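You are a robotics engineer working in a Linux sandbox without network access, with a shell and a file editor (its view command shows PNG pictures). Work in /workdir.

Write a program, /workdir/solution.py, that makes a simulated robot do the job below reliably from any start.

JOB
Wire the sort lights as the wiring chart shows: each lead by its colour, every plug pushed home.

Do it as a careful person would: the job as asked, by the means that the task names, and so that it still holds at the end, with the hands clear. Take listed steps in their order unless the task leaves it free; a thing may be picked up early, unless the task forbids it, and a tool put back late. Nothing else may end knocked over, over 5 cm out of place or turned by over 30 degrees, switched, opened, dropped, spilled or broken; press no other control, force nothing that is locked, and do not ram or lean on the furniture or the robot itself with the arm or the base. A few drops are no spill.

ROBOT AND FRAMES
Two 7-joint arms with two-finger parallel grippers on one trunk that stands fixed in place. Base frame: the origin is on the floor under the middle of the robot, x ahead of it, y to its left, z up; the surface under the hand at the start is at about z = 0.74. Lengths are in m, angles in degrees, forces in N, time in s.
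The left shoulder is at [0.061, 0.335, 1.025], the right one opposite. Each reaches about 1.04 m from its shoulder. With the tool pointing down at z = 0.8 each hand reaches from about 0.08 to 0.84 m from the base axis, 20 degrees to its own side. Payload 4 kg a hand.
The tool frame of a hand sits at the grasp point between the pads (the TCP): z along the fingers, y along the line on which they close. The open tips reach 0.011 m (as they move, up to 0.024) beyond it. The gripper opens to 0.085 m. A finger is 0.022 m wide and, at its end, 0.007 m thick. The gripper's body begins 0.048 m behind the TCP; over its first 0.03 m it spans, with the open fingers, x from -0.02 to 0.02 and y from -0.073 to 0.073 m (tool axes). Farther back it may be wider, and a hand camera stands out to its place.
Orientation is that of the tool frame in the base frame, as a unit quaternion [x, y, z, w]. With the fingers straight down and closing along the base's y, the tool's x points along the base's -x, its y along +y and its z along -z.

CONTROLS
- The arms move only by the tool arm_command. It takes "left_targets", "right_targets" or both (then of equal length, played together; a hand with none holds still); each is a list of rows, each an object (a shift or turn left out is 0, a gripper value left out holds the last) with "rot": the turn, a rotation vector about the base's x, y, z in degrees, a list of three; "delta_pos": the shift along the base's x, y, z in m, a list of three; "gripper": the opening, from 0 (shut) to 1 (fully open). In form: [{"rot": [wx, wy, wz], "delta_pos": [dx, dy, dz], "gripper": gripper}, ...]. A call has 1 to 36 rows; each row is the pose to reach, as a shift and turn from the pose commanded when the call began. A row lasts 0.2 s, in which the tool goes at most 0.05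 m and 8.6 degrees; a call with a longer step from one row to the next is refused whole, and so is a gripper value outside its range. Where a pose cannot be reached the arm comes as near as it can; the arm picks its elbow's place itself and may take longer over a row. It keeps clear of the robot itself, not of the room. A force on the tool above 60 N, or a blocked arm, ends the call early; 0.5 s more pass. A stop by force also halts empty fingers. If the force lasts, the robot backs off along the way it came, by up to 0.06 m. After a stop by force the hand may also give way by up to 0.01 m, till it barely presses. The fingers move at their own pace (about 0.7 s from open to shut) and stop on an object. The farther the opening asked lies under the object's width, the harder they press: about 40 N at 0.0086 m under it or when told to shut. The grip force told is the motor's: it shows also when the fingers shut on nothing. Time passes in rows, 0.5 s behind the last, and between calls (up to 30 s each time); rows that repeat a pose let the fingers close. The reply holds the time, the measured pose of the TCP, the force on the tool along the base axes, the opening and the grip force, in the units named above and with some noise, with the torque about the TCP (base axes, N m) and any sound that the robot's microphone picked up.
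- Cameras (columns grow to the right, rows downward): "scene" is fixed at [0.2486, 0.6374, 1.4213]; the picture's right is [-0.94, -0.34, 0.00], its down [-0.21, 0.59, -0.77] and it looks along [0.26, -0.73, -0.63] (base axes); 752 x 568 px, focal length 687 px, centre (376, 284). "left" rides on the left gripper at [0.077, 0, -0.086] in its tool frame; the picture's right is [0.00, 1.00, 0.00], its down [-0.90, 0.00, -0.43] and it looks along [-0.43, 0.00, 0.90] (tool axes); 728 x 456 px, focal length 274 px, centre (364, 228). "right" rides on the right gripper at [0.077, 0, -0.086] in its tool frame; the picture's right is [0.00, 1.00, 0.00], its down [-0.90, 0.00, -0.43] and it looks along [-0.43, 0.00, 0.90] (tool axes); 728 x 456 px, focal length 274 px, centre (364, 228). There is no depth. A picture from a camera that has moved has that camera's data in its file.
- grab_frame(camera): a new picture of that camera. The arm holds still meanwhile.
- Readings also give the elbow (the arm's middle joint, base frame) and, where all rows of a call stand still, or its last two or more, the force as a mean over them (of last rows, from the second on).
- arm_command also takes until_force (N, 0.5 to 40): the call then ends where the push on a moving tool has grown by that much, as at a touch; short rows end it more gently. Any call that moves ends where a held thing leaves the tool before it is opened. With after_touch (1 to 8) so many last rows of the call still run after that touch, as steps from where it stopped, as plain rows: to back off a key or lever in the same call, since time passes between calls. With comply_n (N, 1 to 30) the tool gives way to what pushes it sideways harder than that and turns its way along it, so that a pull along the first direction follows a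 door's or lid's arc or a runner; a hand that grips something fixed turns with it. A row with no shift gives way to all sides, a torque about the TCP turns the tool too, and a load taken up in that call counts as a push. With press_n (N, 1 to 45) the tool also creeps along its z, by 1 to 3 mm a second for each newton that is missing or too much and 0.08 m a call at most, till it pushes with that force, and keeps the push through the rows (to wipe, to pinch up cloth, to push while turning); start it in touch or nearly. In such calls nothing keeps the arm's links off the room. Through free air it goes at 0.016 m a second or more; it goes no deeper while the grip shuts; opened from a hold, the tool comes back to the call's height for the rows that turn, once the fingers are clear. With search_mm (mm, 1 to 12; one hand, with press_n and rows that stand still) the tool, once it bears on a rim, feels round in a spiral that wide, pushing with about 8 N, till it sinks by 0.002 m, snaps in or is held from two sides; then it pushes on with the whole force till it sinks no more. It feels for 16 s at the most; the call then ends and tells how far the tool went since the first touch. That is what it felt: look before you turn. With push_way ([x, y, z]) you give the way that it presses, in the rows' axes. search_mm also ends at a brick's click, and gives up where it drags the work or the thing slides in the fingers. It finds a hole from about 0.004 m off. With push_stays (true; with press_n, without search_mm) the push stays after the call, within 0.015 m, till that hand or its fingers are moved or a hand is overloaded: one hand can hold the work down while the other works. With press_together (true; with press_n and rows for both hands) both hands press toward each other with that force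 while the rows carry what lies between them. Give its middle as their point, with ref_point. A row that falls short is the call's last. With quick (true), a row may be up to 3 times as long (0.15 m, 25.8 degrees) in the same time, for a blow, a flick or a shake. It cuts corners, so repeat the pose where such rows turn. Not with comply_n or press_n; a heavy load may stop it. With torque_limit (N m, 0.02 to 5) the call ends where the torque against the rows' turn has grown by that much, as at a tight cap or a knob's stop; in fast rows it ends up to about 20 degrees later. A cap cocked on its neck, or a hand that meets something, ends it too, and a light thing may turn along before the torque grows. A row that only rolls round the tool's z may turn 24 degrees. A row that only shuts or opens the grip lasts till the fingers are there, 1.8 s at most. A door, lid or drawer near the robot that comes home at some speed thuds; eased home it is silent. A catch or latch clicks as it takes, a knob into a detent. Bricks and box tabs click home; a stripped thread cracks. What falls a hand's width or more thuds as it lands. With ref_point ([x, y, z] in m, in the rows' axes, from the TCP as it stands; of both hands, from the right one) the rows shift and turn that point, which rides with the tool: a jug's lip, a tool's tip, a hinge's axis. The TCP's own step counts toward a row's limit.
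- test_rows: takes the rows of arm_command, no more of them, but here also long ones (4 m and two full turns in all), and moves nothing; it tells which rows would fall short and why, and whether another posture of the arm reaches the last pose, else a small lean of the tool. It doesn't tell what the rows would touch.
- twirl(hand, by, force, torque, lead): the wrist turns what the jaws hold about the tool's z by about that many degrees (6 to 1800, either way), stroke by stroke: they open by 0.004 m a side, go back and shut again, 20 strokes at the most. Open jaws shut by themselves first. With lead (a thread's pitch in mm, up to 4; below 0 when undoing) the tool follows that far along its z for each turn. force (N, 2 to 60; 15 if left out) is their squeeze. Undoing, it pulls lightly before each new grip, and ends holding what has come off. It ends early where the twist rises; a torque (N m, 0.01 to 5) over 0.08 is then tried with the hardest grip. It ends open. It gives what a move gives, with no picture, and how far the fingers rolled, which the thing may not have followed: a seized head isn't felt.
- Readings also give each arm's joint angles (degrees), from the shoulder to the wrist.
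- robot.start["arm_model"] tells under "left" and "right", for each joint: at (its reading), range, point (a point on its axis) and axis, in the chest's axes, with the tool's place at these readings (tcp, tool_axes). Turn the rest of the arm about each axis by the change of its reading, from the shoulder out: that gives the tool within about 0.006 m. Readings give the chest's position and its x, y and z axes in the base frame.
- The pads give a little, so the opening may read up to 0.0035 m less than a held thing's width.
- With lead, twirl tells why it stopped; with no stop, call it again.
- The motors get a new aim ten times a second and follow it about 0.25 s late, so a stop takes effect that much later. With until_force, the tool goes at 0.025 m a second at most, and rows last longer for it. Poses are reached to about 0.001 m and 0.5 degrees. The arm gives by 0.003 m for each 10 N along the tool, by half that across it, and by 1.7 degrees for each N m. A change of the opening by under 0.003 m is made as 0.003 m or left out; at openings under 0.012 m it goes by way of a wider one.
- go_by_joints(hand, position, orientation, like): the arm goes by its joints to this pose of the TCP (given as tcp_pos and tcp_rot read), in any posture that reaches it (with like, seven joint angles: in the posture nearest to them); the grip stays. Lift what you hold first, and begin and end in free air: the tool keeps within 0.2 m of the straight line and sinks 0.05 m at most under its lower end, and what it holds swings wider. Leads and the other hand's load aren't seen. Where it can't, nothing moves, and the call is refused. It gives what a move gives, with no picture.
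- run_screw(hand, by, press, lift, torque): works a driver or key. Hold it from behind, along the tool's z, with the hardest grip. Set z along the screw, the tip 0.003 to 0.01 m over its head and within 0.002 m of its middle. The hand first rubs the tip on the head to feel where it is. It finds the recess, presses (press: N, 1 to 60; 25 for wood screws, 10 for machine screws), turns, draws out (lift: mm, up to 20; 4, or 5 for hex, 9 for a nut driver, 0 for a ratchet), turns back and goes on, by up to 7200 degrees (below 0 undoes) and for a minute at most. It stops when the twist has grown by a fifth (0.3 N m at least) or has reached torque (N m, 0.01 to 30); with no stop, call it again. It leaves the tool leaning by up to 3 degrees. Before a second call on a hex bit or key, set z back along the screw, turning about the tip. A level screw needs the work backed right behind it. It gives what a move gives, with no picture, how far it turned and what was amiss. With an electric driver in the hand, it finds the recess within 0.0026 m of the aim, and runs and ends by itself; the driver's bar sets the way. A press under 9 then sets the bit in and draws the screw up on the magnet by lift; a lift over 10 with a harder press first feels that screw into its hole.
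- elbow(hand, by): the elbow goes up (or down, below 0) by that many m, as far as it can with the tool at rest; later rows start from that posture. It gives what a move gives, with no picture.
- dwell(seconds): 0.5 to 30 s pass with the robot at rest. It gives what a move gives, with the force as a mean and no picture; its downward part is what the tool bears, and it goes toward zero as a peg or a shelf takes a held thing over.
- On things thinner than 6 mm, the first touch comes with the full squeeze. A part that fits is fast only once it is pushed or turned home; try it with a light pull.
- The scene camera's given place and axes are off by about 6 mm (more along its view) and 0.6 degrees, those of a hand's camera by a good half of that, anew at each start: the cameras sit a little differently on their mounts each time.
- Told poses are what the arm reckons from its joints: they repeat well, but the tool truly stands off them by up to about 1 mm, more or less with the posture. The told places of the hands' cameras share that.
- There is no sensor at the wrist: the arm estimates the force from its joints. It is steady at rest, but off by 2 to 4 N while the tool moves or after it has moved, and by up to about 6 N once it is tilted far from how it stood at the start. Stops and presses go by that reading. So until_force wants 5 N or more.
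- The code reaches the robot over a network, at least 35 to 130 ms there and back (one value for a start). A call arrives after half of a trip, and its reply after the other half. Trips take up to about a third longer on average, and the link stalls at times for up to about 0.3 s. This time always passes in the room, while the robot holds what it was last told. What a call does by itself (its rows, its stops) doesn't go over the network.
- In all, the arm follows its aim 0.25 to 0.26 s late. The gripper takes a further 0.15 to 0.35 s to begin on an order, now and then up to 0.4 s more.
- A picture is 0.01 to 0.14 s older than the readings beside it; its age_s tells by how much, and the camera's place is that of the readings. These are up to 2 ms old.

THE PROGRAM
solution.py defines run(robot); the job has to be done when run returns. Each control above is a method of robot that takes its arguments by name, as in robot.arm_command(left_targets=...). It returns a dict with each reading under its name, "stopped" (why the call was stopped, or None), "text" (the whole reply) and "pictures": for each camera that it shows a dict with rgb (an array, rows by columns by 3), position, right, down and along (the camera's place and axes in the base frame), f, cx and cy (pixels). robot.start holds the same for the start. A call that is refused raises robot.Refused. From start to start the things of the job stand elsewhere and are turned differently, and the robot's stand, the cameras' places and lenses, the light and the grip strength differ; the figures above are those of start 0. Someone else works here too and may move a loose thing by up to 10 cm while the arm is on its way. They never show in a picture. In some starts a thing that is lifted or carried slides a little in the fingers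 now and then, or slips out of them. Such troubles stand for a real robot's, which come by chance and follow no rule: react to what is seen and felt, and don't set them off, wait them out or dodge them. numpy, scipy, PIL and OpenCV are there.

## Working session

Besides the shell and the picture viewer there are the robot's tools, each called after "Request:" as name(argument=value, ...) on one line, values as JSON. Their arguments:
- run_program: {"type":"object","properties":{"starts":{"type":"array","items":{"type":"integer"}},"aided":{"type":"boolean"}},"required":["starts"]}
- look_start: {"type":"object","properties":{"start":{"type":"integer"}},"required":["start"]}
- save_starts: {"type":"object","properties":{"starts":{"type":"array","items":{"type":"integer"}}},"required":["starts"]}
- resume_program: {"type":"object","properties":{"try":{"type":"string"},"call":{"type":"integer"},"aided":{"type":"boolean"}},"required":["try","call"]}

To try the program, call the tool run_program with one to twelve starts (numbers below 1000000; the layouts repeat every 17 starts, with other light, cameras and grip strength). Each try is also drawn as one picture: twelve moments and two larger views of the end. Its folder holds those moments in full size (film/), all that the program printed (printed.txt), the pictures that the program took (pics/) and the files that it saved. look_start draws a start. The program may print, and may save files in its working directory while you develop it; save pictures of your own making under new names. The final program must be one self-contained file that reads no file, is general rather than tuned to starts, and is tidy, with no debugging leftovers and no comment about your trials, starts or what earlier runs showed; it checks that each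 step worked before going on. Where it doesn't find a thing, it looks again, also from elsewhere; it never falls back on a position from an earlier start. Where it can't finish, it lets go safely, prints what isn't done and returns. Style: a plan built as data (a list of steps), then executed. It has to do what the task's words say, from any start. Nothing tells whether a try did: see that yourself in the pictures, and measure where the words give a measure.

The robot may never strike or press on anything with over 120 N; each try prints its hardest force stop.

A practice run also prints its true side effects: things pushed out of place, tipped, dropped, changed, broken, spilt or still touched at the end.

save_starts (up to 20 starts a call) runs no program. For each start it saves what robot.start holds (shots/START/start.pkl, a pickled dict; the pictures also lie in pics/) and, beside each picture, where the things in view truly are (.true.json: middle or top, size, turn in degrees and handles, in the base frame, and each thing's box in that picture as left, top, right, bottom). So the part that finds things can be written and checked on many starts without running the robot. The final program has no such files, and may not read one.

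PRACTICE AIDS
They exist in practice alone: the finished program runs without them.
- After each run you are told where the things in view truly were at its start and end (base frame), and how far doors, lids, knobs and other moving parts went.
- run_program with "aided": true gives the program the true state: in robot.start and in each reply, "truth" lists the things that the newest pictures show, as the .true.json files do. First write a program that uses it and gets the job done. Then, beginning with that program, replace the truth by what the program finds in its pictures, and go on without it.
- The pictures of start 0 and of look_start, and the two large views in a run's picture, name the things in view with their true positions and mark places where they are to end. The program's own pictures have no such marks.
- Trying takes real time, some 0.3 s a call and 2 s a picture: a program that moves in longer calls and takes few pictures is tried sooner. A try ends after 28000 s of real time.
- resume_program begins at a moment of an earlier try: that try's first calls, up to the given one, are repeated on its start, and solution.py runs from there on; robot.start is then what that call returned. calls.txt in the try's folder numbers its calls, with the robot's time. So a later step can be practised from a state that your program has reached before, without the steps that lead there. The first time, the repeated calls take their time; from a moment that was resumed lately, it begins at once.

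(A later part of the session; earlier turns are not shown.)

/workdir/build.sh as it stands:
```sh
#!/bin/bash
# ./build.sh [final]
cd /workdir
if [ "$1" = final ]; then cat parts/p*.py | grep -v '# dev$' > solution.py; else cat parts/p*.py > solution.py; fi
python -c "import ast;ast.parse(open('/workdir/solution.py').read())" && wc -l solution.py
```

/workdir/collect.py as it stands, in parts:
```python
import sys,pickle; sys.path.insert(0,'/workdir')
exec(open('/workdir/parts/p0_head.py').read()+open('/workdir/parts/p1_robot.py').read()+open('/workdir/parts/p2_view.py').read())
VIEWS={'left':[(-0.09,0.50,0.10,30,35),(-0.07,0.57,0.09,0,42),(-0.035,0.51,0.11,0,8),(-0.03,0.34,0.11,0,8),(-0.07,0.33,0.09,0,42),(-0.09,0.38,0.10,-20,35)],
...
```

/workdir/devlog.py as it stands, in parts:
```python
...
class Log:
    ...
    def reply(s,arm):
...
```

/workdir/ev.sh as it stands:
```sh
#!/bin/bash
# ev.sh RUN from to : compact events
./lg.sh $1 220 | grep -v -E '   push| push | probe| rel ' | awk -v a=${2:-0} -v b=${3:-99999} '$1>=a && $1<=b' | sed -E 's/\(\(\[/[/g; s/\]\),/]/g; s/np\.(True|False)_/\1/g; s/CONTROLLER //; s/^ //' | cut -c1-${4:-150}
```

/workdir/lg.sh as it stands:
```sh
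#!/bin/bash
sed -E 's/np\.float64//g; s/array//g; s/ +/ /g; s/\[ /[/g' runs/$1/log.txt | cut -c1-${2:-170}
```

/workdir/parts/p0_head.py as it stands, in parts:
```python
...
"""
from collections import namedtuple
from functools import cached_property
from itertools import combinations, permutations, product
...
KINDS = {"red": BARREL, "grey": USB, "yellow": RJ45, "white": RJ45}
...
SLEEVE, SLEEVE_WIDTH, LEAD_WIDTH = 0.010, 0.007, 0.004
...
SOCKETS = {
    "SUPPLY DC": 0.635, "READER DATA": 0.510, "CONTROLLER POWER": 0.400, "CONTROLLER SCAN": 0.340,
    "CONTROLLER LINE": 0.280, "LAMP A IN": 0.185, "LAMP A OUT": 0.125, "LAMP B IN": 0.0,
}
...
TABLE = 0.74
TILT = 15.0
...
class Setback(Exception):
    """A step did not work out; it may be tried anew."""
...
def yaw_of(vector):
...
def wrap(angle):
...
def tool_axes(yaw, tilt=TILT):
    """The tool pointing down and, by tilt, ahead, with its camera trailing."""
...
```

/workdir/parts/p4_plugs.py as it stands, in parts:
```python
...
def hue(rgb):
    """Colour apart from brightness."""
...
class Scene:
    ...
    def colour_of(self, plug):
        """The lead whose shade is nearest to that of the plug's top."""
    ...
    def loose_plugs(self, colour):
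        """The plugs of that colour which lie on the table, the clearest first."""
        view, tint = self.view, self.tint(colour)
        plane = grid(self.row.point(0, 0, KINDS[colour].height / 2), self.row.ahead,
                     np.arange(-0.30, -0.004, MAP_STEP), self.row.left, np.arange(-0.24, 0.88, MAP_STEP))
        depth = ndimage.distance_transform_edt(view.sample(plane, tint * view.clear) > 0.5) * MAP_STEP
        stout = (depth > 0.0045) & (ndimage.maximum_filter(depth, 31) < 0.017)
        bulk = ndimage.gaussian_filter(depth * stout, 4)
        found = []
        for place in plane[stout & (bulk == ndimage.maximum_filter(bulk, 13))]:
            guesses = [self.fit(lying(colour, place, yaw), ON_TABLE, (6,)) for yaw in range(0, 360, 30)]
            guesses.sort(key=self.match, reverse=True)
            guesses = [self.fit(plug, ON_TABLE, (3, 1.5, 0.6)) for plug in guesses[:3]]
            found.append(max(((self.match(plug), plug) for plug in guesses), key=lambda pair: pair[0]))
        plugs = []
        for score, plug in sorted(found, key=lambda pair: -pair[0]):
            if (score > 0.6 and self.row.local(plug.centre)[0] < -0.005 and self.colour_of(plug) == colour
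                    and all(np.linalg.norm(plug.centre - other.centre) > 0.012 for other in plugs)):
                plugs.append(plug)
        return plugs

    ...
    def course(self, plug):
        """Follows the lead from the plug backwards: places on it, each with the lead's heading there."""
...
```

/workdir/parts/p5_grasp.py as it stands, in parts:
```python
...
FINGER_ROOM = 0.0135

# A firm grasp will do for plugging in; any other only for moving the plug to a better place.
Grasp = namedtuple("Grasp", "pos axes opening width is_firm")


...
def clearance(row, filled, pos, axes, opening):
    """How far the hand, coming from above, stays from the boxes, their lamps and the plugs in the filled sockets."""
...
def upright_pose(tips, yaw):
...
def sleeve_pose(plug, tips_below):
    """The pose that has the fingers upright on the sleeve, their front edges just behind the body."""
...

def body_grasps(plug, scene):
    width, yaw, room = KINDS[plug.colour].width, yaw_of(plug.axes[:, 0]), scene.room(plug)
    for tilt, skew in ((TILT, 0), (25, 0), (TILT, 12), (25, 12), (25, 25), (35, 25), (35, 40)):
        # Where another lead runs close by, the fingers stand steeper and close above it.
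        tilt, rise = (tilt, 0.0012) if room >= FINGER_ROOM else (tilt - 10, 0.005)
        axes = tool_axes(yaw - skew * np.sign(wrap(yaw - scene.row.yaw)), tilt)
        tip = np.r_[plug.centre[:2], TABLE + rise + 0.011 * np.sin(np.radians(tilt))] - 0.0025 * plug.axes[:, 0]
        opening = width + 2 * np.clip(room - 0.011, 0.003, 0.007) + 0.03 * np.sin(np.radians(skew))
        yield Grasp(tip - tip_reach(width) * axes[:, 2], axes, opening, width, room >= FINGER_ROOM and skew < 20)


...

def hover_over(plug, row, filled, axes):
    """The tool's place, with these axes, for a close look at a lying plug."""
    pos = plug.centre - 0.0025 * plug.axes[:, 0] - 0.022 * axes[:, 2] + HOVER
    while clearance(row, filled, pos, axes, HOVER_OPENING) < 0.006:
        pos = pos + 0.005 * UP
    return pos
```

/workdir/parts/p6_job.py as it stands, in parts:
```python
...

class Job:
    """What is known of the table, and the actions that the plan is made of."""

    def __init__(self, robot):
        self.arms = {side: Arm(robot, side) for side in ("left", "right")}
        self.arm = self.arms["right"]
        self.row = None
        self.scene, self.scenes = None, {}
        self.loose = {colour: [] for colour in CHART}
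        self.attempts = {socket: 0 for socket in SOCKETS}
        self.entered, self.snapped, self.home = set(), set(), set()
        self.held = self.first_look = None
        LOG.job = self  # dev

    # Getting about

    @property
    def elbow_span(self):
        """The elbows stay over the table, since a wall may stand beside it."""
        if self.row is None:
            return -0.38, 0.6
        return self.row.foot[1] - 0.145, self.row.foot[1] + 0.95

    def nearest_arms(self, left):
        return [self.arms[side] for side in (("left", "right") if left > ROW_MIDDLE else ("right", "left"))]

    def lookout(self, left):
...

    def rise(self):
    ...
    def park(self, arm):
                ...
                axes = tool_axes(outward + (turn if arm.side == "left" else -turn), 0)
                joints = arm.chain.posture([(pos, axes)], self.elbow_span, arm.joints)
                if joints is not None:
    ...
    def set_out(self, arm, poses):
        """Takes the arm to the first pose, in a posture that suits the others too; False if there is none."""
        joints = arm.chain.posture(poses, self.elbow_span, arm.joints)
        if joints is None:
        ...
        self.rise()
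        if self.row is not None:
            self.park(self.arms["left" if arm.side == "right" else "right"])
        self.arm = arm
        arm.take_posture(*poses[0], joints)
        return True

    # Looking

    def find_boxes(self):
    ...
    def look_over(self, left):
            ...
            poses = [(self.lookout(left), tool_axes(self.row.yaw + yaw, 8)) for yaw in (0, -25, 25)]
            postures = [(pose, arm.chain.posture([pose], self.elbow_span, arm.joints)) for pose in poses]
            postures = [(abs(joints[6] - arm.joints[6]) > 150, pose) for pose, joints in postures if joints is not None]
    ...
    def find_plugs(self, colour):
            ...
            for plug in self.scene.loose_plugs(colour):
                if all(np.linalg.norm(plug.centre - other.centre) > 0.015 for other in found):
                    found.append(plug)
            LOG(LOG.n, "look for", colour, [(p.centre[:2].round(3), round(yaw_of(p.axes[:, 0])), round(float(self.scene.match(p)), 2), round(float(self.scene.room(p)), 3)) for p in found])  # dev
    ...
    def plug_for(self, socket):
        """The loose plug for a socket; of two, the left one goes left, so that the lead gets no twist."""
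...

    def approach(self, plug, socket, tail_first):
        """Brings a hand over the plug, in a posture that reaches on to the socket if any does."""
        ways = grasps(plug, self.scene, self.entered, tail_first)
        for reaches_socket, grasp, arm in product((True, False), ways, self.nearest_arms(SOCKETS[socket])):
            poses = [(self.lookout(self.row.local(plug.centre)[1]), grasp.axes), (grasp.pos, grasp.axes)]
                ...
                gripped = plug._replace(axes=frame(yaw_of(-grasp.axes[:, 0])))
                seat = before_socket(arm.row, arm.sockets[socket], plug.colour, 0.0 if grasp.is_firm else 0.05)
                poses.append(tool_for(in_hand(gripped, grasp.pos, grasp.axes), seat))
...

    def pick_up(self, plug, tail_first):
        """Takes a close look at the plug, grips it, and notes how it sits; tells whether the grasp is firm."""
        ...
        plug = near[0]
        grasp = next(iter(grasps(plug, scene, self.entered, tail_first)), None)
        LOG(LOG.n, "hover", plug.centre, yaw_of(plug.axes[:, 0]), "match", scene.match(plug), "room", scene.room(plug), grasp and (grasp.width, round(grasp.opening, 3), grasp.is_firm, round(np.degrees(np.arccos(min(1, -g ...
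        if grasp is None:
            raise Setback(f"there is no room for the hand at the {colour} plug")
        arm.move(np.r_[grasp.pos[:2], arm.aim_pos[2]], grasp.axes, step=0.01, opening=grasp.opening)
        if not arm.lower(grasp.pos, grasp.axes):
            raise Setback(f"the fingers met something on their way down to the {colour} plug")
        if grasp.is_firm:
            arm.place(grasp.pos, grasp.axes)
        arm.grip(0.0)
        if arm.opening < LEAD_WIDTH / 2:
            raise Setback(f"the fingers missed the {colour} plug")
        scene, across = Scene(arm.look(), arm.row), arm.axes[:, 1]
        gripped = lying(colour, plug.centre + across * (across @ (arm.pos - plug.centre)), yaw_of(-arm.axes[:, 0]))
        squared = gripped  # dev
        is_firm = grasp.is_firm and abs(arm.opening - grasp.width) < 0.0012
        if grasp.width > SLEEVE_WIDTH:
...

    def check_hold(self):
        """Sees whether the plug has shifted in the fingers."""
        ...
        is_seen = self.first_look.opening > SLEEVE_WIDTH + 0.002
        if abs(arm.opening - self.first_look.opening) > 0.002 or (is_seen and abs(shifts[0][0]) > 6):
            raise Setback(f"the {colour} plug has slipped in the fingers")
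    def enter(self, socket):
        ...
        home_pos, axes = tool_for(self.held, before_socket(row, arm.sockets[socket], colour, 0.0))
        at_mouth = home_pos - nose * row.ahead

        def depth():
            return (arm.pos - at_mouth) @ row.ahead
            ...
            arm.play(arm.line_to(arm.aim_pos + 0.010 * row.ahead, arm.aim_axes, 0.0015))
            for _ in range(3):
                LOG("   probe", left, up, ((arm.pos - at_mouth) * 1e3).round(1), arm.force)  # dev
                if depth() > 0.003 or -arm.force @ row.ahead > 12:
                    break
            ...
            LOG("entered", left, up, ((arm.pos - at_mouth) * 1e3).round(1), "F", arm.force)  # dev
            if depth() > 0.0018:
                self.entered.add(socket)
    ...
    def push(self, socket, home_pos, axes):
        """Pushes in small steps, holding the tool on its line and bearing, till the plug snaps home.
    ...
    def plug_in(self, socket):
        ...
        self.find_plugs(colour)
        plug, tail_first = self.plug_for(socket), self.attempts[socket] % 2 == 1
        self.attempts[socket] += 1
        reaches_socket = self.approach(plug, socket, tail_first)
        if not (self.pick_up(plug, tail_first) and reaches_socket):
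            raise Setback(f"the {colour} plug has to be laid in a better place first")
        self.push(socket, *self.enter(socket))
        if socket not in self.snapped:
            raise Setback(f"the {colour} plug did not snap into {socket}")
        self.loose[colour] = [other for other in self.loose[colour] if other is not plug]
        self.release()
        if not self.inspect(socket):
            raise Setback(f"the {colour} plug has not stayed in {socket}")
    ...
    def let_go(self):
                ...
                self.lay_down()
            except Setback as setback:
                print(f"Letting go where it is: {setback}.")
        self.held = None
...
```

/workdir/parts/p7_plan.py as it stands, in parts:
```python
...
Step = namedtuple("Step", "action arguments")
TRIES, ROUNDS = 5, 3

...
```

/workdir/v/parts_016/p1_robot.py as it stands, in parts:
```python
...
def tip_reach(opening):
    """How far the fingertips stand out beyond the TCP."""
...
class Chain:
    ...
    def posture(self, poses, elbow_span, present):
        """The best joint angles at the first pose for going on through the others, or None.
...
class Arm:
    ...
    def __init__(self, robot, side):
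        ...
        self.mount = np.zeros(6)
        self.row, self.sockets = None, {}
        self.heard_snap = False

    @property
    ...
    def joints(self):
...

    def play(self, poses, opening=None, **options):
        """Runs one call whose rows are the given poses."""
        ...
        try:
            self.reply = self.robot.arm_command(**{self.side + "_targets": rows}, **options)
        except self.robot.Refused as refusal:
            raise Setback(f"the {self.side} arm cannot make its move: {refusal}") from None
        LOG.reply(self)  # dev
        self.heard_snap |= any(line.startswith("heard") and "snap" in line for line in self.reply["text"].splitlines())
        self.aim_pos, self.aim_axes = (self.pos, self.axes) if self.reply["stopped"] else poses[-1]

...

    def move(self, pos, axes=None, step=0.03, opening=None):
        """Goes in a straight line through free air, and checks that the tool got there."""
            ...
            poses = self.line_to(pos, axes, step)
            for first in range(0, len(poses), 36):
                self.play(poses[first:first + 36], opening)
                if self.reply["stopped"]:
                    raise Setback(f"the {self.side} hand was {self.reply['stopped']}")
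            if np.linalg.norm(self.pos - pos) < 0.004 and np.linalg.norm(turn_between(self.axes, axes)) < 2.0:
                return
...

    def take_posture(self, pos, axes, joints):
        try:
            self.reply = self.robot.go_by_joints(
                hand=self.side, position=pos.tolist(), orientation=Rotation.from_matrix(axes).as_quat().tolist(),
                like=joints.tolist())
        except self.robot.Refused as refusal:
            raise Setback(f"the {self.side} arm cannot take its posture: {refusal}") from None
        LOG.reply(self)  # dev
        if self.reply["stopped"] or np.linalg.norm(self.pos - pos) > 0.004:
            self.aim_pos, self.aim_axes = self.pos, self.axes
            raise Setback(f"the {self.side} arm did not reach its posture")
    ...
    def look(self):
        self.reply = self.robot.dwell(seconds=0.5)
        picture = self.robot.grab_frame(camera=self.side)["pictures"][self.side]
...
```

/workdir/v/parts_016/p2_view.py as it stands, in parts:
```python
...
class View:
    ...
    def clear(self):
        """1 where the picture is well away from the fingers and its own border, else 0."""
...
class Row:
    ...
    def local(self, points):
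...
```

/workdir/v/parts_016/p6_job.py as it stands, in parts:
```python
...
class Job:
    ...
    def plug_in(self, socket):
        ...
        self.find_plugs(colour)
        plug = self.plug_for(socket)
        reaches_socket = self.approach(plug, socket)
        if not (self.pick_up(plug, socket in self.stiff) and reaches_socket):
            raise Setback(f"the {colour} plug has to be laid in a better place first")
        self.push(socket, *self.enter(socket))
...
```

```bash
cd /workdir && for r in runs/01[5-7]*; do grep -H -E 'lay down' $r/log.txt | sed -E 's/runs.//; s/.log.txt//' | cut -c1-100; done; ./ev.sh 017_start62 395 560 150
```

```text
015_start36: 152.1 lay down [ 0.6205 -0.44    0.7401]
015_start36: 190.1 lay down [ 0.6205 -0.3949  0.7401]
015_start36: 291.6 lay down [ 0.6203 -0.3151  0.7401]
015_start36: 398.4 lay down [ 0.6199 -0.0546  0.7401]
015_start36: 487.8 lay down [ 0.5801 -0.1648  0.7401]
015_start36: 577.8 lay down [0.6199 0.0701 0.7399]
015_start36: 665.2 lay down [ 0.5499 -0.0094  0.7399]
015_start36: 764.2 lay down [0.6197 0.2851 0.7399]
015_start36: 852.5 lay down [0.6199 0.0497 0.7399]
016_start41: 431.0 lay down [0.5297 0.2142 0.7398]
016_start45: 415.4 lay down [0.5695 0.0529 0.7404]
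017_start52: 235.4 lay down [0.4804 0.1058 0.741 ] 0.0022
017_start62: 427.4 lay down [ 0.52   -0.0099  0.7402] 0.0
017_start62: 470.8 lay down [ 0.54   -0.0216  0.7402] 0.0
017_start62: 876.7 lay down [ 0.4788 -0.0076  0.7401] 0.0121
017_start63: 136.6 lay down [ 0.4995 -0.057   0.74  ] 0.0063
419.0 #43 hover [0.5998 -0.0688 0.7455] -47.1 match 0.6217 room 0.0035 (0.017, (0.042), False, 25, -7) [35. 50. -17. 81. 48. 40. 104.]
426.4 #44 gripped grey w 0.0023 30.8 F [0. 0. 3.9] dz 0.0036 fit-plug [6. -2.7 0. ] in hand [-2.5 -2.7 33.7] 0.1096
426.4 SETBACK the grey plug has to be laid in a better place first
427.4 lay down [0.52 -0.0099 0.7402] 0.0
430.1 TEXT left ['heard: pop']
439.9 STEP plug_in SCAN
442.7 TEXT left ['heard: thud']
447.2 #45 look for grey [[0.608, -0.081] -50, 0.75, 0.03)]
462.1 #46 hover [0.6066 -0.0817 0.7455] -52.5 match 0.8349 room 0.03 (0.004, 0.018, False, 0, -51) [21. 80. -82. 40. 78. 93. 170.]
469.8 #47 gripped grey w 0.0029 30.8 F [1.2 -1.2 0.8] dz 0.0 fit-plug [0. 0. 0.] in hand [-44.9 -1.2 18.9] 0.2776
469.8 SETBACK the grey plug has to be laid in a better place first
470.8 lay down [0.54 -0.0216 0.7402] 0.0
484.5 STEP plug_in SCAN
493.2 #48 look for grey [[0.535, -0.034] -35, 0.76, 0.03)]
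530.8 #49 hover [0.5363 -0.035 0.7455] -36.9 match 0.85 room 0.03 (0.017, (0.031), True, 15, -37) [16. 49. -39. 90. 48. 41. 140.]
541.6 #50 gripped grey w 0.0169 30.7 F [-0.1 -1.4 -0.2] dz 0.0004 fit-plug [0. 0. 0.] in hand [-2.5 0. 23.5] 0.6529
548.0 #51 hold [[1.0, 0.41, 0.36], [0.0, 0.69, 0.69]] w 0.0169
552.3 entered 0.0 0.0 [3.2 0.2 0.3] F [-10.2 2.9 2.7]
557.5 pushed True [0.6 0.4 0.2] F [-20.4 4.7 5. ]
```

```bash
cd /workdir && cp -r parts v/parts_017 && python - <<'EOF'
import re
def sub(f,a,b,n=1):
    s=open('parts/'+f).read(); assert s.count(a)>=1,(f,a); assert n!=1 or s.count(a)==1,(f,a,s.count(a)); open('parts/'+f,'w').write(s.replace(a,b))
# 1 colour check only from above
sub('p4_plugs.py','''        """The plugs of that colour which lie on the table, the clearest first."""''','''        """The plugs with that colour's hue which lie on the table, the clearest first; grey and white share a hue."""''')
sub('p4_plugs.py','''            if (score > 0.6 and self.row.local(plug.centre)[0] < -0.005 and self.colour_of(plug) == colour
''','''            if (score > 0.6 and self.row.local(plug.centre)[0] < -0.005
''')
sub('p6_job.py','''                if all(np.linalg.norm(plug.centre - other.centre) > 0.015 for other in found):
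''','''                is_new = all(np.linalg.norm(plug.centre - other.centre) > 0.015 for other in found)
                if is_new and self.scene.colour_of(plug) == colour:
''')
# 2 grasp ranks
sub('p5_grasp.py','''# A firm grasp will do for plugging in; any other only for moving the plug to a better place.
Grasp = namedtuple("Grasp", "pos axes opening width is_firm")
''','''# A firm grasp will do for plugging in; the others only for moving the plug to a better place.
Grasp = namedtuple("Grasp", "pos axes opening width rank")
FIRM, FOR_MOVING, CRAMPED = range(3)
''')
s=open('parts/p5_grasp.py').read()
a=s.index('def body_grasps'); b=s.index('def hover_over')
s=s[:a]+'''def body_grasps(plug, scene, rank):
    width, yaw, room = KINDS[plug.colour].width, yaw_of(plug.axes[:, 0]), scene.room(plug)
    is_cramped = room < FINGER_ROOM
    for tilt, skew in ((TILT, 0), (25, 0), (TILT, 12), (25, 12), (25, 25), (35, 25), (35, 40)):
        # Where another lead runs close by, the fingers stand steeper and close above it.
        tilt, rise = (tilt - 10, 0.005) if is_cramped else (tilt, 0.0012)
        axes = tool_axes(yaw - skew * np.sign(wrap(yaw - scene.row.yaw)), tilt)
        tip = np.r_[plug.centre[:2], TABLE + rise + 0.011 * np.sin(np.radians(tilt))] - 0.0025 * plug.axes[:, 0]
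        opening = width + 2 * np.clip(room - 0.011, 0.003, 0.007) + 0.03 * np.sin(np.radians(skew))
        yield Grasp(tip - tip_reach(width) * axes[:, 2], axes, opening, width,
                    CRAMPED if is_cramped else FOR_MOVING if skew > 20 else rank)


def tail_grasps(plug, scene, rank):
    """Grasps on the sleeve, and farther back on the lead."""
    pos, axes = sleeve_pose(plug, KINDS[plug.colour].height / 2 - 0.001)
    if scene.room(plug, stretch=(pos, yaw_of(plug.axes[:, 0]))) >= FINGER_ROOM:
        yield Grasp(pos, axes, 0.018, SLEEVE_WIDTH, rank)
    for place, yaw in list(scene.course(plug))[1:]:
        if scene.room(plug, stretch=(place, yaw)) >= FINGER_ROOM:
            yield Grasp(*upright_pose(np.r_[place[:2], TABLE + 0.0003], yaw), 0.018, LEAD_WIDTH, FOR_MOVING)


def grasps(plug, scene, filled, is_stiff):
    """Ways to take a lying plug that keep the hand clear of everything else.

    The body is the steadier hold. For a stiff socket it is the sleeve, where the fingers cannot slide in a push.
    """
    ways = [*body_grasps(plug, scene, FOR_MOVING if is_stiff else FIRM),
            *tail_grasps(plug, scene, FIRM if is_stiff else FOR_MOVING)]
    return [grasp for grasp in ways if clearance(scene.row, filled, grasp.pos, grasp.axes, grasp.opening) > 0.004]


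'''+s[b:]
open('parts/p5_grasp.py','w').write(s)
sub('p0_head.py','from collections import namedtuple','from collections import Counter, namedtuple')
sub('p6_job.py','''        self.attempts = {socket: 0 for socket in SOCKETS}
''','''        self.stiff, self.fumbles = set(), Counter()
''')
sub('p6_job.py','''    def approach(self, plug, socket, tail_first):
        """Brings a hand over the plug, in a posture that reaches on to the socket if any does."""
        ways = grasps(plug, self.scene, self.entered, tail_first)
''','''    def ways_to_take(self, plug, socket, scene):
        """The grasps to choose from, the best first; a part that the fingers have failed on comes later."""
        return sorted(grasps(plug, scene, self.entered, socket in self.stiff),
                      key=lambda grasp: (self.fumbles[socket, grasp.width], grasp.rank))

    def approach(self, plug, socket):
        """Brings a hand over the plug, in a posture that reaches on to the socket if any does."""
        ways = self.ways_to_take(plug, socket, self.scene)
''')
sub('p6_job.py','0.0 if grasp.is_firm else 0.05)','0.0 if grasp.rank == FIRM else 0.05)')
sub('p6_job.py','def pick_up(self, plug, tail_first):','def pick_up(self, plug, socket):')
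sub('p6_job.py','grasp = next(iter(grasps(plug, scene, self.entered, tail_first)), None)','grasp = next(iter(self.ways_to_take(plug, socket, scene)), None)')
sub('p6_job.py','round(grasp.opening, 3), grasp.is_firm,','round(grasp.opening, 3), grasp.rank,')
sub('p6_job.py','''        arm.move(np.r_[grasp.pos[:2], arm.aim_pos[2]], grasp.axes, step=0.01, opening=grasp.opening)
''','''        self.fumbles[socket, grasp.width] += 1
        arm.move(np.r_[grasp.pos[:2], arm.aim_pos[2]], grasp.axes, step=0.01, opening=grasp.opening)
''')
sub('p6_job.py','''        if grasp.is_firm:
            arm.place''','''        if grasp.rank == FIRM:
            arm.place''')
sub('p6_job.py','''        if arm.opening < LEAD_WIDTH / 2:
            raise Setback(f"the fingers missed the {colour} plug")
''','''        LOG("   closed", arm.opening)  # dev
        if abs(arm.opening - grasp.width) > 0.0022:
            raise Setback(f"the fingers missed the {colour} plug")
        self.fumbles.clear()
''')
sub('p6_job.py','is_firm = grasp.is_firm and abs','is_firm = grasp.rank == FIRM and abs')
sub('p6_job.py','''        plug, tail_first = self.plug_for(socket), self.attempts[socket] % 2 == 1
        self.attempts[socket] += 1
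        reaches_socket = self.approach(plug, socket, tail_first)
        if not (self.pick_up(plug, tail_first) and reaches_socket):
''','''        plug = self.plug_for(socket)
        reaches_socket = self.approach(plug, socket)
        if not (self.pick_up(plug, socket) and reaches_socket):
''')
sub('p6_job.py','''        if socket not in self.snapped:
            raise Setback(f"the {colour} plug did not snap into {socket}")
''','''        if socket not in self.snapped:
            if self.still_grips():
                self.stiff ^= {socket}
            raise Setback(f"the {colour} plug did not snap into {socket}")
''')
sub('p6_job.py','''    def check_hold(self):''','''    def still_grips(self):
        return abs(self.arm.opening - self.first_look.opening) < 0.002

    def check_hold(self):''')
sub('p6_job.py','if abs(arm.opening - self.first_look.opening) > 0.002 or (is_seen and abs(shifts[0][0]) > 6):','if not self.still_grips() or (is_seen and abs(shifts[0][0]) > 4):')
# 3 entry threshold
sub('p6_job.py','''        at_mouth = home_pos - nose * row.ahead
''','''        at_mouth = home_pos - nose * row.ahead
        inside = (nose - TIGHT_STRETCH) / 2
''')
sub('p6_job.py','if depth() > 0.003 or -arm.force','if depth() > inside + 0.0012 or -arm.force')
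sub('p6_job.py','if depth() > 0.0018:','if depth() > inside:')
sub('p6_job.py','''            for _ in range(3):
                LOG("   probe"''','''            for _ in range(4):
                LOG("   probe"''')
sub('p6_job.py','''

class Job:''','''# A nose goes in freely but for this last stretch.
TIGHT_STRETCH = 0.0055


class Job:''')
# 6 elbow
sub('p1_robot.py','''        self.row, self.sockets = None, {}
''','''        self.row, self.sockets = None, {}
        self.elbow_span = (-0.38, 0.6)
''')
sub('p1_robot.py','''            for first in range(0, len(poses), 36):
                self.play(poses[first:first + 36], opening)
                if self.reply["stopped"]:
                    raise Setback(f"the {self.side} hand was {self.reply['stopped']}")
''','''            for first in range(0, len(poses), 6):
                self.mind_elbow()
                self.play(poses[first:first + 6], opening)
                if self.reply["stopped"]:
                    raise Setback(f"the {self.side} hand was {self.reply['stopped']}")
''')
sub('p1_robot.py','''    def move(self, pos''','''    def mind_elbow(self):
        """Raises the elbow, and so brings it in, when it has drifted to the end of its span."""
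        low, high = self.elbow_span
        if not low + 0.02 < self.reply[self.side + "_elbow"][1] < high - 0.02:
            before = self.reply[self.side + "_elbow"], self.pos  # dev
            self.call("elbow", hand=self.side, by=0.05)
            LOG("   tuck", before[0], self.reply[self.side + "_elbow"], ((self.pos - before[1]) * 1e3).round(1))  # dev

    def move(self, pos''')
sub('p1_robot.py','''    def play(self, poses''','''    def call(self, control, **arguments):
        try:
            self.reply = getattr(self.robot, control)(**arguments)
        except self.robot.Refused as refusal:
            raise Setback(f"the {self.side} arm was refused its move: {refusal}") from None
        LOG.reply(self)  # dev

    def play(self, poses''')
sub('p1_robot.py','''        try:
            self.reply = self.robot.arm_command(**{self.side + "_targets": rows}, **options)
        except self.robot.Refused as refusal:
            raise Setback(f"the {self.side} arm cannot make its move: {refusal}") from None
        LOG.reply(self)  # dev
''','''        self.call("arm_command", **{self.side + "_targets": rows}, **options)
''')
sub('p1_robot.py','''        try:
            self.reply = self.robot.go_by_joints(
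                hand=self.side, position=pos.tolist(), orientation=Rotation.from_matrix(axes).as_quat().tolist(),
                like=joints.tolist())
        except self.robot.Refused as refusal:
            raise Setback(f"the {self.side} arm cannot take its posture: {refusal}") from None
        LOG.reply(self)  # dev
''','''        self.call("go_by_joints", hand=self.side, position=pos.tolist(),
                  orientation=Rotation.from_matrix(axes).as_quat().tolist(), like=joints.tolist())
''')
sub('p1_robot.py','''    def take_posture(self''','''    def posture_for(self, poses):
        return self.chain.posture(poses, self.elbow_span, self.joints)

    def take_posture(self''')
sub('p1_robot.py','self.reply = self.robot.dwell(seconds=0.5)','self.call("dwell", seconds=0.5)')
sub('p6_job.py','''    @property
    def elbow_span(self):
        """The elbows stay over the table, since a wall may stand beside it."""
        if self.row is None:
            return -0.38, 0.6
        return self.row.foot[1] - 0.145, self.row.foot[1] + 0.95

''','')
sub('p6_job.py','arm.chain.posture([(pos, axes)], self.elbow_span, arm.joints)','arm.posture_for([(pos, axes)])')
sub('p6_job.py','arm.chain.posture(poses, self.elbow_span, arm.joints)','arm.posture_for(poses)')
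sub('p6_job.py','arm.chain.posture([pose], self.elbow_span, arm.joints)','arm.posture_for([pose])')
sub('p6_job.py','''                if self.row is not None:
                    return
        raise Setback("the row of boxes is not to be seen")
''','''                if self.row is not None:
                    break
        else:
            raise Setback("the row of boxes is not to be seen")
        # The elbows stay over the table, since a wall may stand beside it.
        for arm in self.arms.values():
            arm.elbow_span = self.row.foot[1] - 0.145, self.row.foot[1] + 0.95
''')
sub('p7_plan.py','''            except Setback as setback:
                print(f"{step.action''','''            except (Setback, ValueError, IndexError, cv2.error) as setback:
                import traceback; isinstance(setback, Setback) or LOG(traceback.format_exc())  # dev
                print(f"{step.action''')
sub('p7_plan.py','TRIES, ROUNDS = 5, 3','TRIES, ROUNDS = 6, 3')
EOF
./build.sh; grep -h -E 'gripped' runs/01[4-7]*/log.txt | awk '{print $4,$6}' | sort | uniq -c | awk '{printf "%s:%s(%s) ",$2,$3,$1}'; echo; grep -h -E 'entered' runs/01[4-7]*/log.txt | wc -l; python st.py 01 | tail -20
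```

```text
1307 solution.py
grey:0.0023(1) grey:0.0029(1) grey:0.0075(1) grey:0.0076(2) grey:0.0077(2) grey:0.0166(1) grey:0.0167(7) grey:0.0168(17) grey:0.0169(3) grey:0.0172(3) grey:0.0173(3) red:0.0076(2) red:0.0124(1) red:0.0127(13) red:0.0128(8) red:0.0129(12) red:0.0132(1) white:0.007(1) white:0.0072(2) white:0.0075(1) white:0.0076(1) white:0.0077(1) white:0.0166(2) white:0.0167(3) white:0.0168(18) white:0.0169(3) white:0.0171(1) white:0.0172(3) white:0.0173(2) yellow:0.0029(1) yellow:0.0072(1) yellow:0.0076(1) yellow:0.0166(1) yellow:0.0167(4) yellow:0.0168(14) yellow:0.0169(5) yellow:0.0172(5) yellow:0.0173(4) 
150Traceback (most recent call last):
  File "/workdir/st.py", line 4, in <module>
    L=open(run+'/log.txt').read().split('\n'); out=[]; grip=0
      ~~~~^^^^^^^^^^^^^^^^
FileNotFoundError: [Errno 2] No such file or directory: 'runs/010_start10/log.txt'
```

```bash
cd /workdir && python - <<'EOF'
def sub(f,a,b,n=1):
    s=open('parts/'+f).read(); assert s.count(a)==1,(f,a,s.count(a)); open('parts/'+f,'w').write(s.replace(a,b))
sub('p1_robot.py','''            self.call("elbow", hand=self.side, by=0.05)
''','''            with suppress(Setback):
                self.call("elbow", hand=self.side, by=0.05)
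''')
sub('p0_head.py','from functools import','from contextlib import suppress\nfrom functools import')
EOF
./build.sh
```

```text
1309 solution.py
```

Request:
run_program(starts=[71,76,78,81,82,84])

```text
start 71: the program ran to its end; ended at 561 s after 436 calls; force stops 0; side effects: none; picture: runs/018_start71/film.png
truly, at the start (base frame, m): red lead middle [0.485, 0.374, 0.743]; red plug middle [0.601, 0.427, 0.746], turned -102.0 degrees; red plug middle [0.571, 0.28, 0.746], turned -101.0 degrees; grey lead middle [0.528, 0.112, 0.743]; grey plug middle [0.626, 0.172, 0.745], turned -88.0 degrees; grey plug middle [0.63, 0.062, 0.745], turned -88.0 degrees; yellow lead middle [0.569, -0.065, 0.743]; yellow plug middle [0.67, -0.021, 0.747], turned -91.0 degrees; yellow plug middle [0.669, -0.111, 0.747], turned -91.0 degrees; white lead middle [0.431, -0.16, 0.742]; white plug middle [0.542, -0.14, 0.747], turned -106.0 degrees; white plug middle [0.515, -0.236, 0.747], turned -106.0 degrees
truly, at the end (base frame, m): red lead middle [0.595, 0.272, 0.763]; red plug middle [0.685, 0.39, 0.78], turned -90.0 degrees; red plug middle [0.685, 0.155, 0.779], turned -90.0 degrees; grey lead middle [0.592, 0.18, 0.76]; grey plug middle [0.685, 0.265, 0.78], turned -90.0 degrees; grey plug middle [0.684, 0.095, 0.78], turned -90.0 degrees; yellow lead middle [0.589, -0.012, 0.761]; yellow plug middle [0.686, 0.035, 0.78], turned -90.0 degrees; yellow plug middle [0.686, -0.06, 0.78], turned -90.0 degrees; white lead middle [0.589, -0.182, 0.761]; white plug middle [0.686, -0.12, 0.78], turned -90.0 degrees; white plug middle [0.686, -0.245, 0.78], turned -90.0 degrees
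All eight plugs are home.

start 76: the program ran to its end; ended at 649 s after 448 calls; force stops 0; side effects: none; picture: runs/018_start76/film.png
truly, at the start (base frame, m): red lead middle [0.464, 0.212, 0.743]; red plug middle [0.56, 0.296, 0.746], turned -85.0 degrees; red plug middle [0.573, 0.146, 0.746], turned -85.0 degrees; grey lead middle [0.443, 0.006, 0.743]; grey plug middle [0.549, 0.048, 0.745], turned -97.0 degrees; grey plug middle [0.535, -0.061, 0.745], turned -97.0 degrees; yellow lead middle [0.465, -0.189, 0.743]; yellow plug middle [0.548, -0.116, 0.747], turned -72.0 degrees; yellow plug middle [0.575, -0.202, 0.747], turned -72.0 degrees; white lead middle [0.449, -0.297, 0.743]; white plug middle [0.562, -0.303, 0.747], turned -120.0 degrees; white plug middle [0.513, -0.39, 0.747], turned -120.0 degrees
truly, at the end (base frame, m): red lead middle [0.547, 0.173, 0.76]; red plug middle [0.635, 0.29, 0.78], turned -89.0 degrees; red plug middle [0.635, 0.055, 0.78], turned -90.0 degrees; grey lead middle [0.542, 0.079, 0.76]; grey plug middle [0.634, 0.165, 0.779], turned -90.0 degrees; grey plug middle [0.634, -0.005, 0.78], turned -90.0 degrees; yellow lead middle [0.539, -0.113, 0.761]; yellow plug middle [0.636, -0.065, 0.78], turned -90.0 degrees; yellow plug middle [0.636, -0.16, 0.78], turned -90.0 degrees; white lead middle [0.539, -0.282, 0.761]; white plug middle [0.636, -0.22, 0.78], turned -90.0 degrees; white plug middle [0.636, -0.345, 0.78], turned -90.0 degrees
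calibrate left: the right arm was refused its move: it found no way there; nothing moved.
All eight plugs are home.

start 78: the program ran to its end; ended at 578 s after 429 calls; force stops 0; side effects: none; picture: runs/018_start78/film.png
truly, at the start (base frame, m): red lead middle [0.415, 0.187, 0.743]; red plug middle [0.459, 0.307, 0.746], turned -56.0 degrees; red plug middle [0.544, 0.183, 0.746], turned -56.0 degrees; grey lead middle [0.475, 0.074, 0.743]; grey plug middle [0.589, 0.091, 0.745], turned -111.0 degrees; grey plug middle [0.55, -0.012, 0.745], turned -111.0 degrees; yellow lead middle [0.509, -0.113, 0.743]; yellow plug middle [0.619, -0.109, 0.747], turned -112.0 degrees; yellow plug middle [0.586, -0.192, 0.747], turned -112.0 degrees; white lead middle [0.463, -0.314, 0.743]; white plug middle [0.576, -0.302, 0.747], turned -110.0 degrees; white plug middle [0.541, -0.396, 0.747], turned -110.0 degrees
truly, at the end (base frame, m): red lead middle [0.545, 0.172, 0.763]; red plug middle [0.635, 0.29, 0.78], turned -90.0 degrees; red plug middle [0.635, 0.055, 0.78], turned -90.0 degrees; grey lead middle [0.542, 0.08, 0.76]; grey plug middle [0.634, 0.165, 0.78], turned -90.0 degrees; grey plug middle [0.634, -0.005, 0.78], turned -90.0 degrees; yellow lead middle [0.539, -0.112, 0.761]; yellow plug middle [0.636, -0.065, 0.78], turned -90.0 degrees; yellow plug middle [0.636, -0.16, 0.78], turned -90.0 degrees; white lead middle [0.539, -0.283, 0.761]; white plug middle [0.636, -0.22, 0.78], turned -90.0 degrees; white plug middle [0.636, -0.345, 0.78], turned -90.0 degrees
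All eight plugs are home.

start 81: the program ran to its end; ended at 657 s after 442 calls; force stops 0; side effects: none; picture: runs/018_start81/film.png
truly, at the start (base frame, m): red lead middle [0.545, 0.204, 0.743]; red plug middle [0.658, 0.262, 0.746], turned -98.0 degrees; red plug middle [0.636, 0.114, 0.746], turned -98.0 degrees; grey lead middle [0.534, -0.08, 0.743]; grey plug middle [0.587, -0.045, 0.745], turned -58.0 degrees; grey plug middle [0.644, -0.138, 0.745], turned -58.0 degrees; yellow lead middle [0.459, -0.199, 0.743]; yellow plug middle [0.514, -0.103, 0.747], turned -54.0 degrees; yellow plug middle [0.567, -0.176, 0.747], turned -54.0 degrees; white lead middle [0.486, -0.362, 0.743]; white plug middle [0.598, -0.344, 0.747], turned -107.0 degrees; white plug middle [0.569, -0.44, 0.747], turned -107.0 degrees
truly, at the end (base frame, m): red lead middle [0.597, 0.123, 0.759]; red plug middle [0.685, 0.24, 0.78], turned -89.0 degrees; red plug middle [0.685, 0.005, 0.78], turned -90.0 degrees; grey lead middle [0.61, 0.063, 0.767]; grey plug middle [0.684, 0.115, 0.78], turned -90.0 degrees; grey plug middle [0.684, -0.055, 0.78], turned -90.0 degrees; yellow lead middle [0.589, -0.162, 0.761]; yellow plug middle [0.686, -0.115, 0.78], turned -90.0 degrees; yellow plug middle [0.686, -0.21, 0.78], turned -90.0 degrees; white lead middle [0.589, -0.333, 0.761]; white plug middle [0.686, -0.27, 0.78], turned -90.0 degrees; white plug middle [0.686, -0.395, 0.78], turned -90.0 degrees
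truly, parts that move: desk lamp switch slides from 0 (shut) to 2 (open) mm: -0 at the start, -0 to -0 on the way, -0 at the end
All eight plugs are home.

start 82: the program ran to its end; ended at 587 s after 433 calls; force stops 0; side effects: none; picture: runs/018_start82/film.png
truly, at the start (base frame, m): red lead middle [0.469, 0.325, 0.743]; red plug middle [0.57, 0.402, 0.746], turned -88.0 degrees; red plug middle [0.575, 0.253, 0.746], turned -88.0 degrees; grey lead middle [0.547, 0.189, 0.743]; grey plug middle [0.654, 0.231, 0.745], turned -97.0 degrees; grey plug middle [0.64, 0.121, 0.745], turned -97.0 degrees; yellow lead middle [0.516, -0.044, 0.743]; yellow plug middle [0.625, -0.064, 0.747], turned -125.0 degrees; yellow plug middle [0.573, -0.139, 0.747], turned -125.0 degrees; white lead middle [0.545, -0.255, 0.743]; white plug middle [0.658, -0.244, 0.747], turned -111.0 degrees; white plug middle [0.623, -0.338, 0.747], turned -111.0 degrees
truly, at the end (base frame, m): red lead middle [0.595, 0.222, 0.763]; red plug middle [0.685, 0.34, 0.78], turned -90.0 degrees; red plug middle [0.685, 0.105, 0.78], turned -90.0 degrees; grey lead middle [0.592, 0.13, 0.76]; grey plug middle [0.685, 0.215, 0.78], turned -90.0 degrees; grey plug middle [0.684, 0.045, 0.78], turned -90.0 degrees; yellow lead middle [0.589, -0.062, 0.761]; yellow plug middle [0.686, -0.015, 0.78], turned -90.0 degrees; yellow plug middle [0.686, -0.11, 0.78], turned -90.0 degrees; white lead middle [0.589, -0.232, 0.761]; white plug middle [0.686, -0.17, 0.78], turned -90.0 degrees; white plug middle [0.686, -0.295, 0.78], turned -90.0 degrees; spray bottle trigger middle [0.2, 0.723, 0.975], turned to -0.0 degrees (shut 0.0, open 20.0)
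truly, parts that move: spray bottle trigger turns from 0 (shut) to 20 (open) degrees: -0 at the start, -0 to -0 on the way, -0 at the end
All eight plugs are home.

start 84: the program ran to its end; ended at 659 s after 454 calls; force stops 0; side effects: none; picture: runs/018_start84/film.png
truly, at the start (base frame, m): red lead middle [0.436, 0.426, 0.743]; red plug middle [0.564, 0.43, 0.746], turned -124.0 degrees; red plug middle [0.48, 0.306, 0.746], turned -124.0 degrees; grey lead middle [0.401, 0.068, 0.743]; grey plug middle [0.497, 0.129, 0.745], turned -86.0 degrees; grey plug middle [0.504, 0.019, 0.745], turned -86.0 degrees; yellow lead middle [0.428, -0.11, 0.743]; yellow plug middle [0.526, -0.061, 0.747], turned -88.0 degrees; yellow plug middle [0.53, -0.151, 0.747], turned -87.0 degrees; white lead middle [0.308, -0.27, 0.738]; white plug middle [0.374, -0.179, 0.747], turned -62.0 degrees; white plug middle [0.421, -0.267, 0.747], turned -62.0 degrees; wiring chart middle [0.843, 0.012, 0.873], turned -92.0 degrees
truly, at the end (base frame, m): red lead middle [0.495, 0.222, 0.763]; red plug middle [0.585, 0.34, 0.78], turned -90.0 degrees; red plug middle [0.585, 0.105, 0.78], turned -90.0 degrees; grey lead middle [0.492, 0.13, 0.76]; grey plug middle [0.585, 0.215, 0.78], turned -90.0 degrees; grey plug middle [0.584, 0.045, 0.78], turned -90.0 degrees; yellow lead middle [0.489, -0.063, 0.761]; yellow plug middle [0.586, -0.015, 0.78], turned -90.0 degrees; yellow plug middle [0.586, -0.11, 0.78], turned -90.0 degrees; white lead middle [0.489, -0.233, 0.761]; white plug middle [0.586, -0.17, 0.78], turned -90.0 degrees; white plug middle [0.586, -0.295, 0.78], turned -90.0 degrees
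truly, parts that move: desk lamp switch slides from 0 (shut) to 2 (open) mm: -0 at the start, -0 to -0 on the way, -0 at the end
All eight plugs are home.
```

```bash
cd /workdir && cat sm.sh; ./sm.sh 018 2>&1 | cut -c1-190 | head -70; grep -h tuck runs/018*/log.txt | sed -E 's/ +/ /g' | head -14; grep -c tuck runs/018*/log.txt
```

```text
#!/bin/bash
# summary of odd events of runs with a prefix
for r in runs/$1*; do echo "== ${r#runs/}"; ./lg.sh ${r#runs/} ${2:-170} | grep -E 'SHORT|TEXT|ELBOW|SETBACK|order|entered .*0\.002' | cut -d' ' -f2- ; done; python st.py $1
== 018_start71
87.0 order ['SCAN', 'LINE', 'IN', 'OUT', 'BIN', 'DATA', 'POWER', 'DC'] 2.2924 left {('DATA', 'OWER'): 1.0}
336.8 ELBOW -0.161
338.4 TEXT right ['right hand out of reach, approached as far as the arm can: row 1']
== 018_start76
35.6 SETBACK the right arm was refused its move: it found no way there; nothing moved
94.5 order ['DC', 'POWER', 'DATA', 'SCAN', 'LINE', 'IN', 'OUT', 'BIN'] 1.5355 left {('OWER', 'DATA'): 1.0}
519.7 ELBOW -0.1563
== 018_start78
91.4 order ['LINE', 'IN', 'OUT', 'BIN', 'SCAN', 'DATA', 'POWER', 'DC'] 1.5645 left {('DATA', 'OWER'): 1.0}
292.0 ELBOW -0.1655
== 018_start81
91.6 order ['DC', 'POWER', 'DATA', 'SCAN', 'LINE', 'IN', 'OUT', 'BIN'] 0.6573 left {}
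323.1 SHORT [-1.1 0.9 -2.6] [-0.1 -2.1 0.1] [0.2 0.9 -0.1] [33. 44. -17. 55. 13. 81. 133.]
== 018_start82
90.9 order ['DATA', 'SCAN', 'LINE', 'IN', 'OUT', 'BIN', 'POWER', 'DC'] 1.3873 left {('DATA', 'OWER'): 0.4}
380.6 TEXT right ['right hand out of reach, approached as far as the arm can: row 1']
397.9 TEXT right ['right hand out of reach, approached as far as the arm can: row 1']
577.0 TEXT right ['right hand out of reach, approached as far as the arm can: row 1']
== 018_start84
93.2 order ['DATA', 'POWER', 'DC', 'SCAN', 'LINE', 'IN', 'OUT', 'BIN'] 1.0225 left {}
556.9 ELBOW -0.1725
561.3 TEXT right ['right hand out of reach, approached as far as the arm can: row 1']
650.4 TEXT right ['right hand out of reach, approached as far as the arm can: row 1']
018_start71 grip 33 g16@-3.4>0.6 y21@-3.9>0.1 y15@-4.8>-0.1 w14@-2.2>0.7 w11@-4.5>0.4 g18@-2.8>0.9 r14@-4.0>-0.1 r12@-3.0>0.1
018_start76 grip 36 r20@-3.4>1.0 r16@-3.0>1.0 g14@-1.4>1.7 g15@-3.0>1.5 y21@-2.6>0.5 y15@-4.2>-0.4 w22@-3.7>0.6 w23@-3.1>0.9
018_start78 grip 36 y9@-3.5>0.5 y15@-1.4>1.0 w22@-2.6>1.5 w11@-3.9>0.7 g22@-3.8>0.7 g12@-4.1>0.3 r20@-4.2>-0.5 r20@-4.0>-0.2
018_start81 grip 34 r23@-2.9>0.6 r22@-2.0>1.7 g20@-1.5>3.0 g22@-1.7>2.3 y20@-3.3>1.2 y18@-3.7>0.3 w12@-3.0>1.6 w18@-3.2>0.6
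018_start82 grip 34 g15@-3.0>1.0 g17@-2.4>2.2 y14@-2.2>1.5 y14@-2.7>1.1 w22@-1.8>2.0 w4@-6.5>2.3 r9@-3.3>0.5 r14@-5.6>-0.9
018_start84 grip 36 g18@-2.2>1.5 r18@-0.2>2.5 r10@-3.2>-0.3 g15@-3.0>1.0 y18@-4.3>-0.2 y24@-4.5>-0.1 w17@-1.7>2.2 w18@-3.7>0.4
 338.4 tuck [0.3619, -0.4071, 1.308] [0.3461, -0.3468, 1.333] [-0.1 0.5 0.3]
 521.6 tuck [0.3029, -0.5019, 1.322] [0.293, -0.4061, 1.367] [-0.5 0.4 -0.3]
 293.7 tuck [0.3079, -0.51, 1.313] [0.3001, -0.4248, 1.358] [0. 0.2 0.3]
 533.1 tuck [0.3271, -0.5399, 1.2732] [0.326, -0.468, 1.3208] [-0.5 0.6 0.6]
 380.6 tuck [0.2171, -0.432, 1.402] [0.202, -0.389, 1.4171] [ 0. -0.4 -0.2]
 397.9 tuck [0.3489, -0.436, 1.3122] [0.3379, -0.367, 1.3392] [-0.3 0.3 -0.1]
 577.0 tuck [0.263, -0.437, 1.3781] [0.2439, -0.3611, 1.4021] [-0.3 0.5 0.1]
 558.6 tuck [0.3068, -0.4681, 1.3363] [0.2779, -0.3781, 1.381] [-0.4 0.2 0.1]
 561.3 tuck [0.294, -0.4269, 1.3611] [0.2851, -0.3759, 1.377] [-0.6 0.5 0.3]
 650.4 tuck [0.1799, -0.4411, 1.413] [0.1638, -0.3891, 1.4281] [0. 0. 0.1]
runs/018_start71/log.txt:1
runs/018_start76/log.txt:1
runs/018_start78/log.txt:1
runs/018_start81/log.txt:1
runs/018_start82/log.txt:3
runs/018_start84/log.txt:3
```

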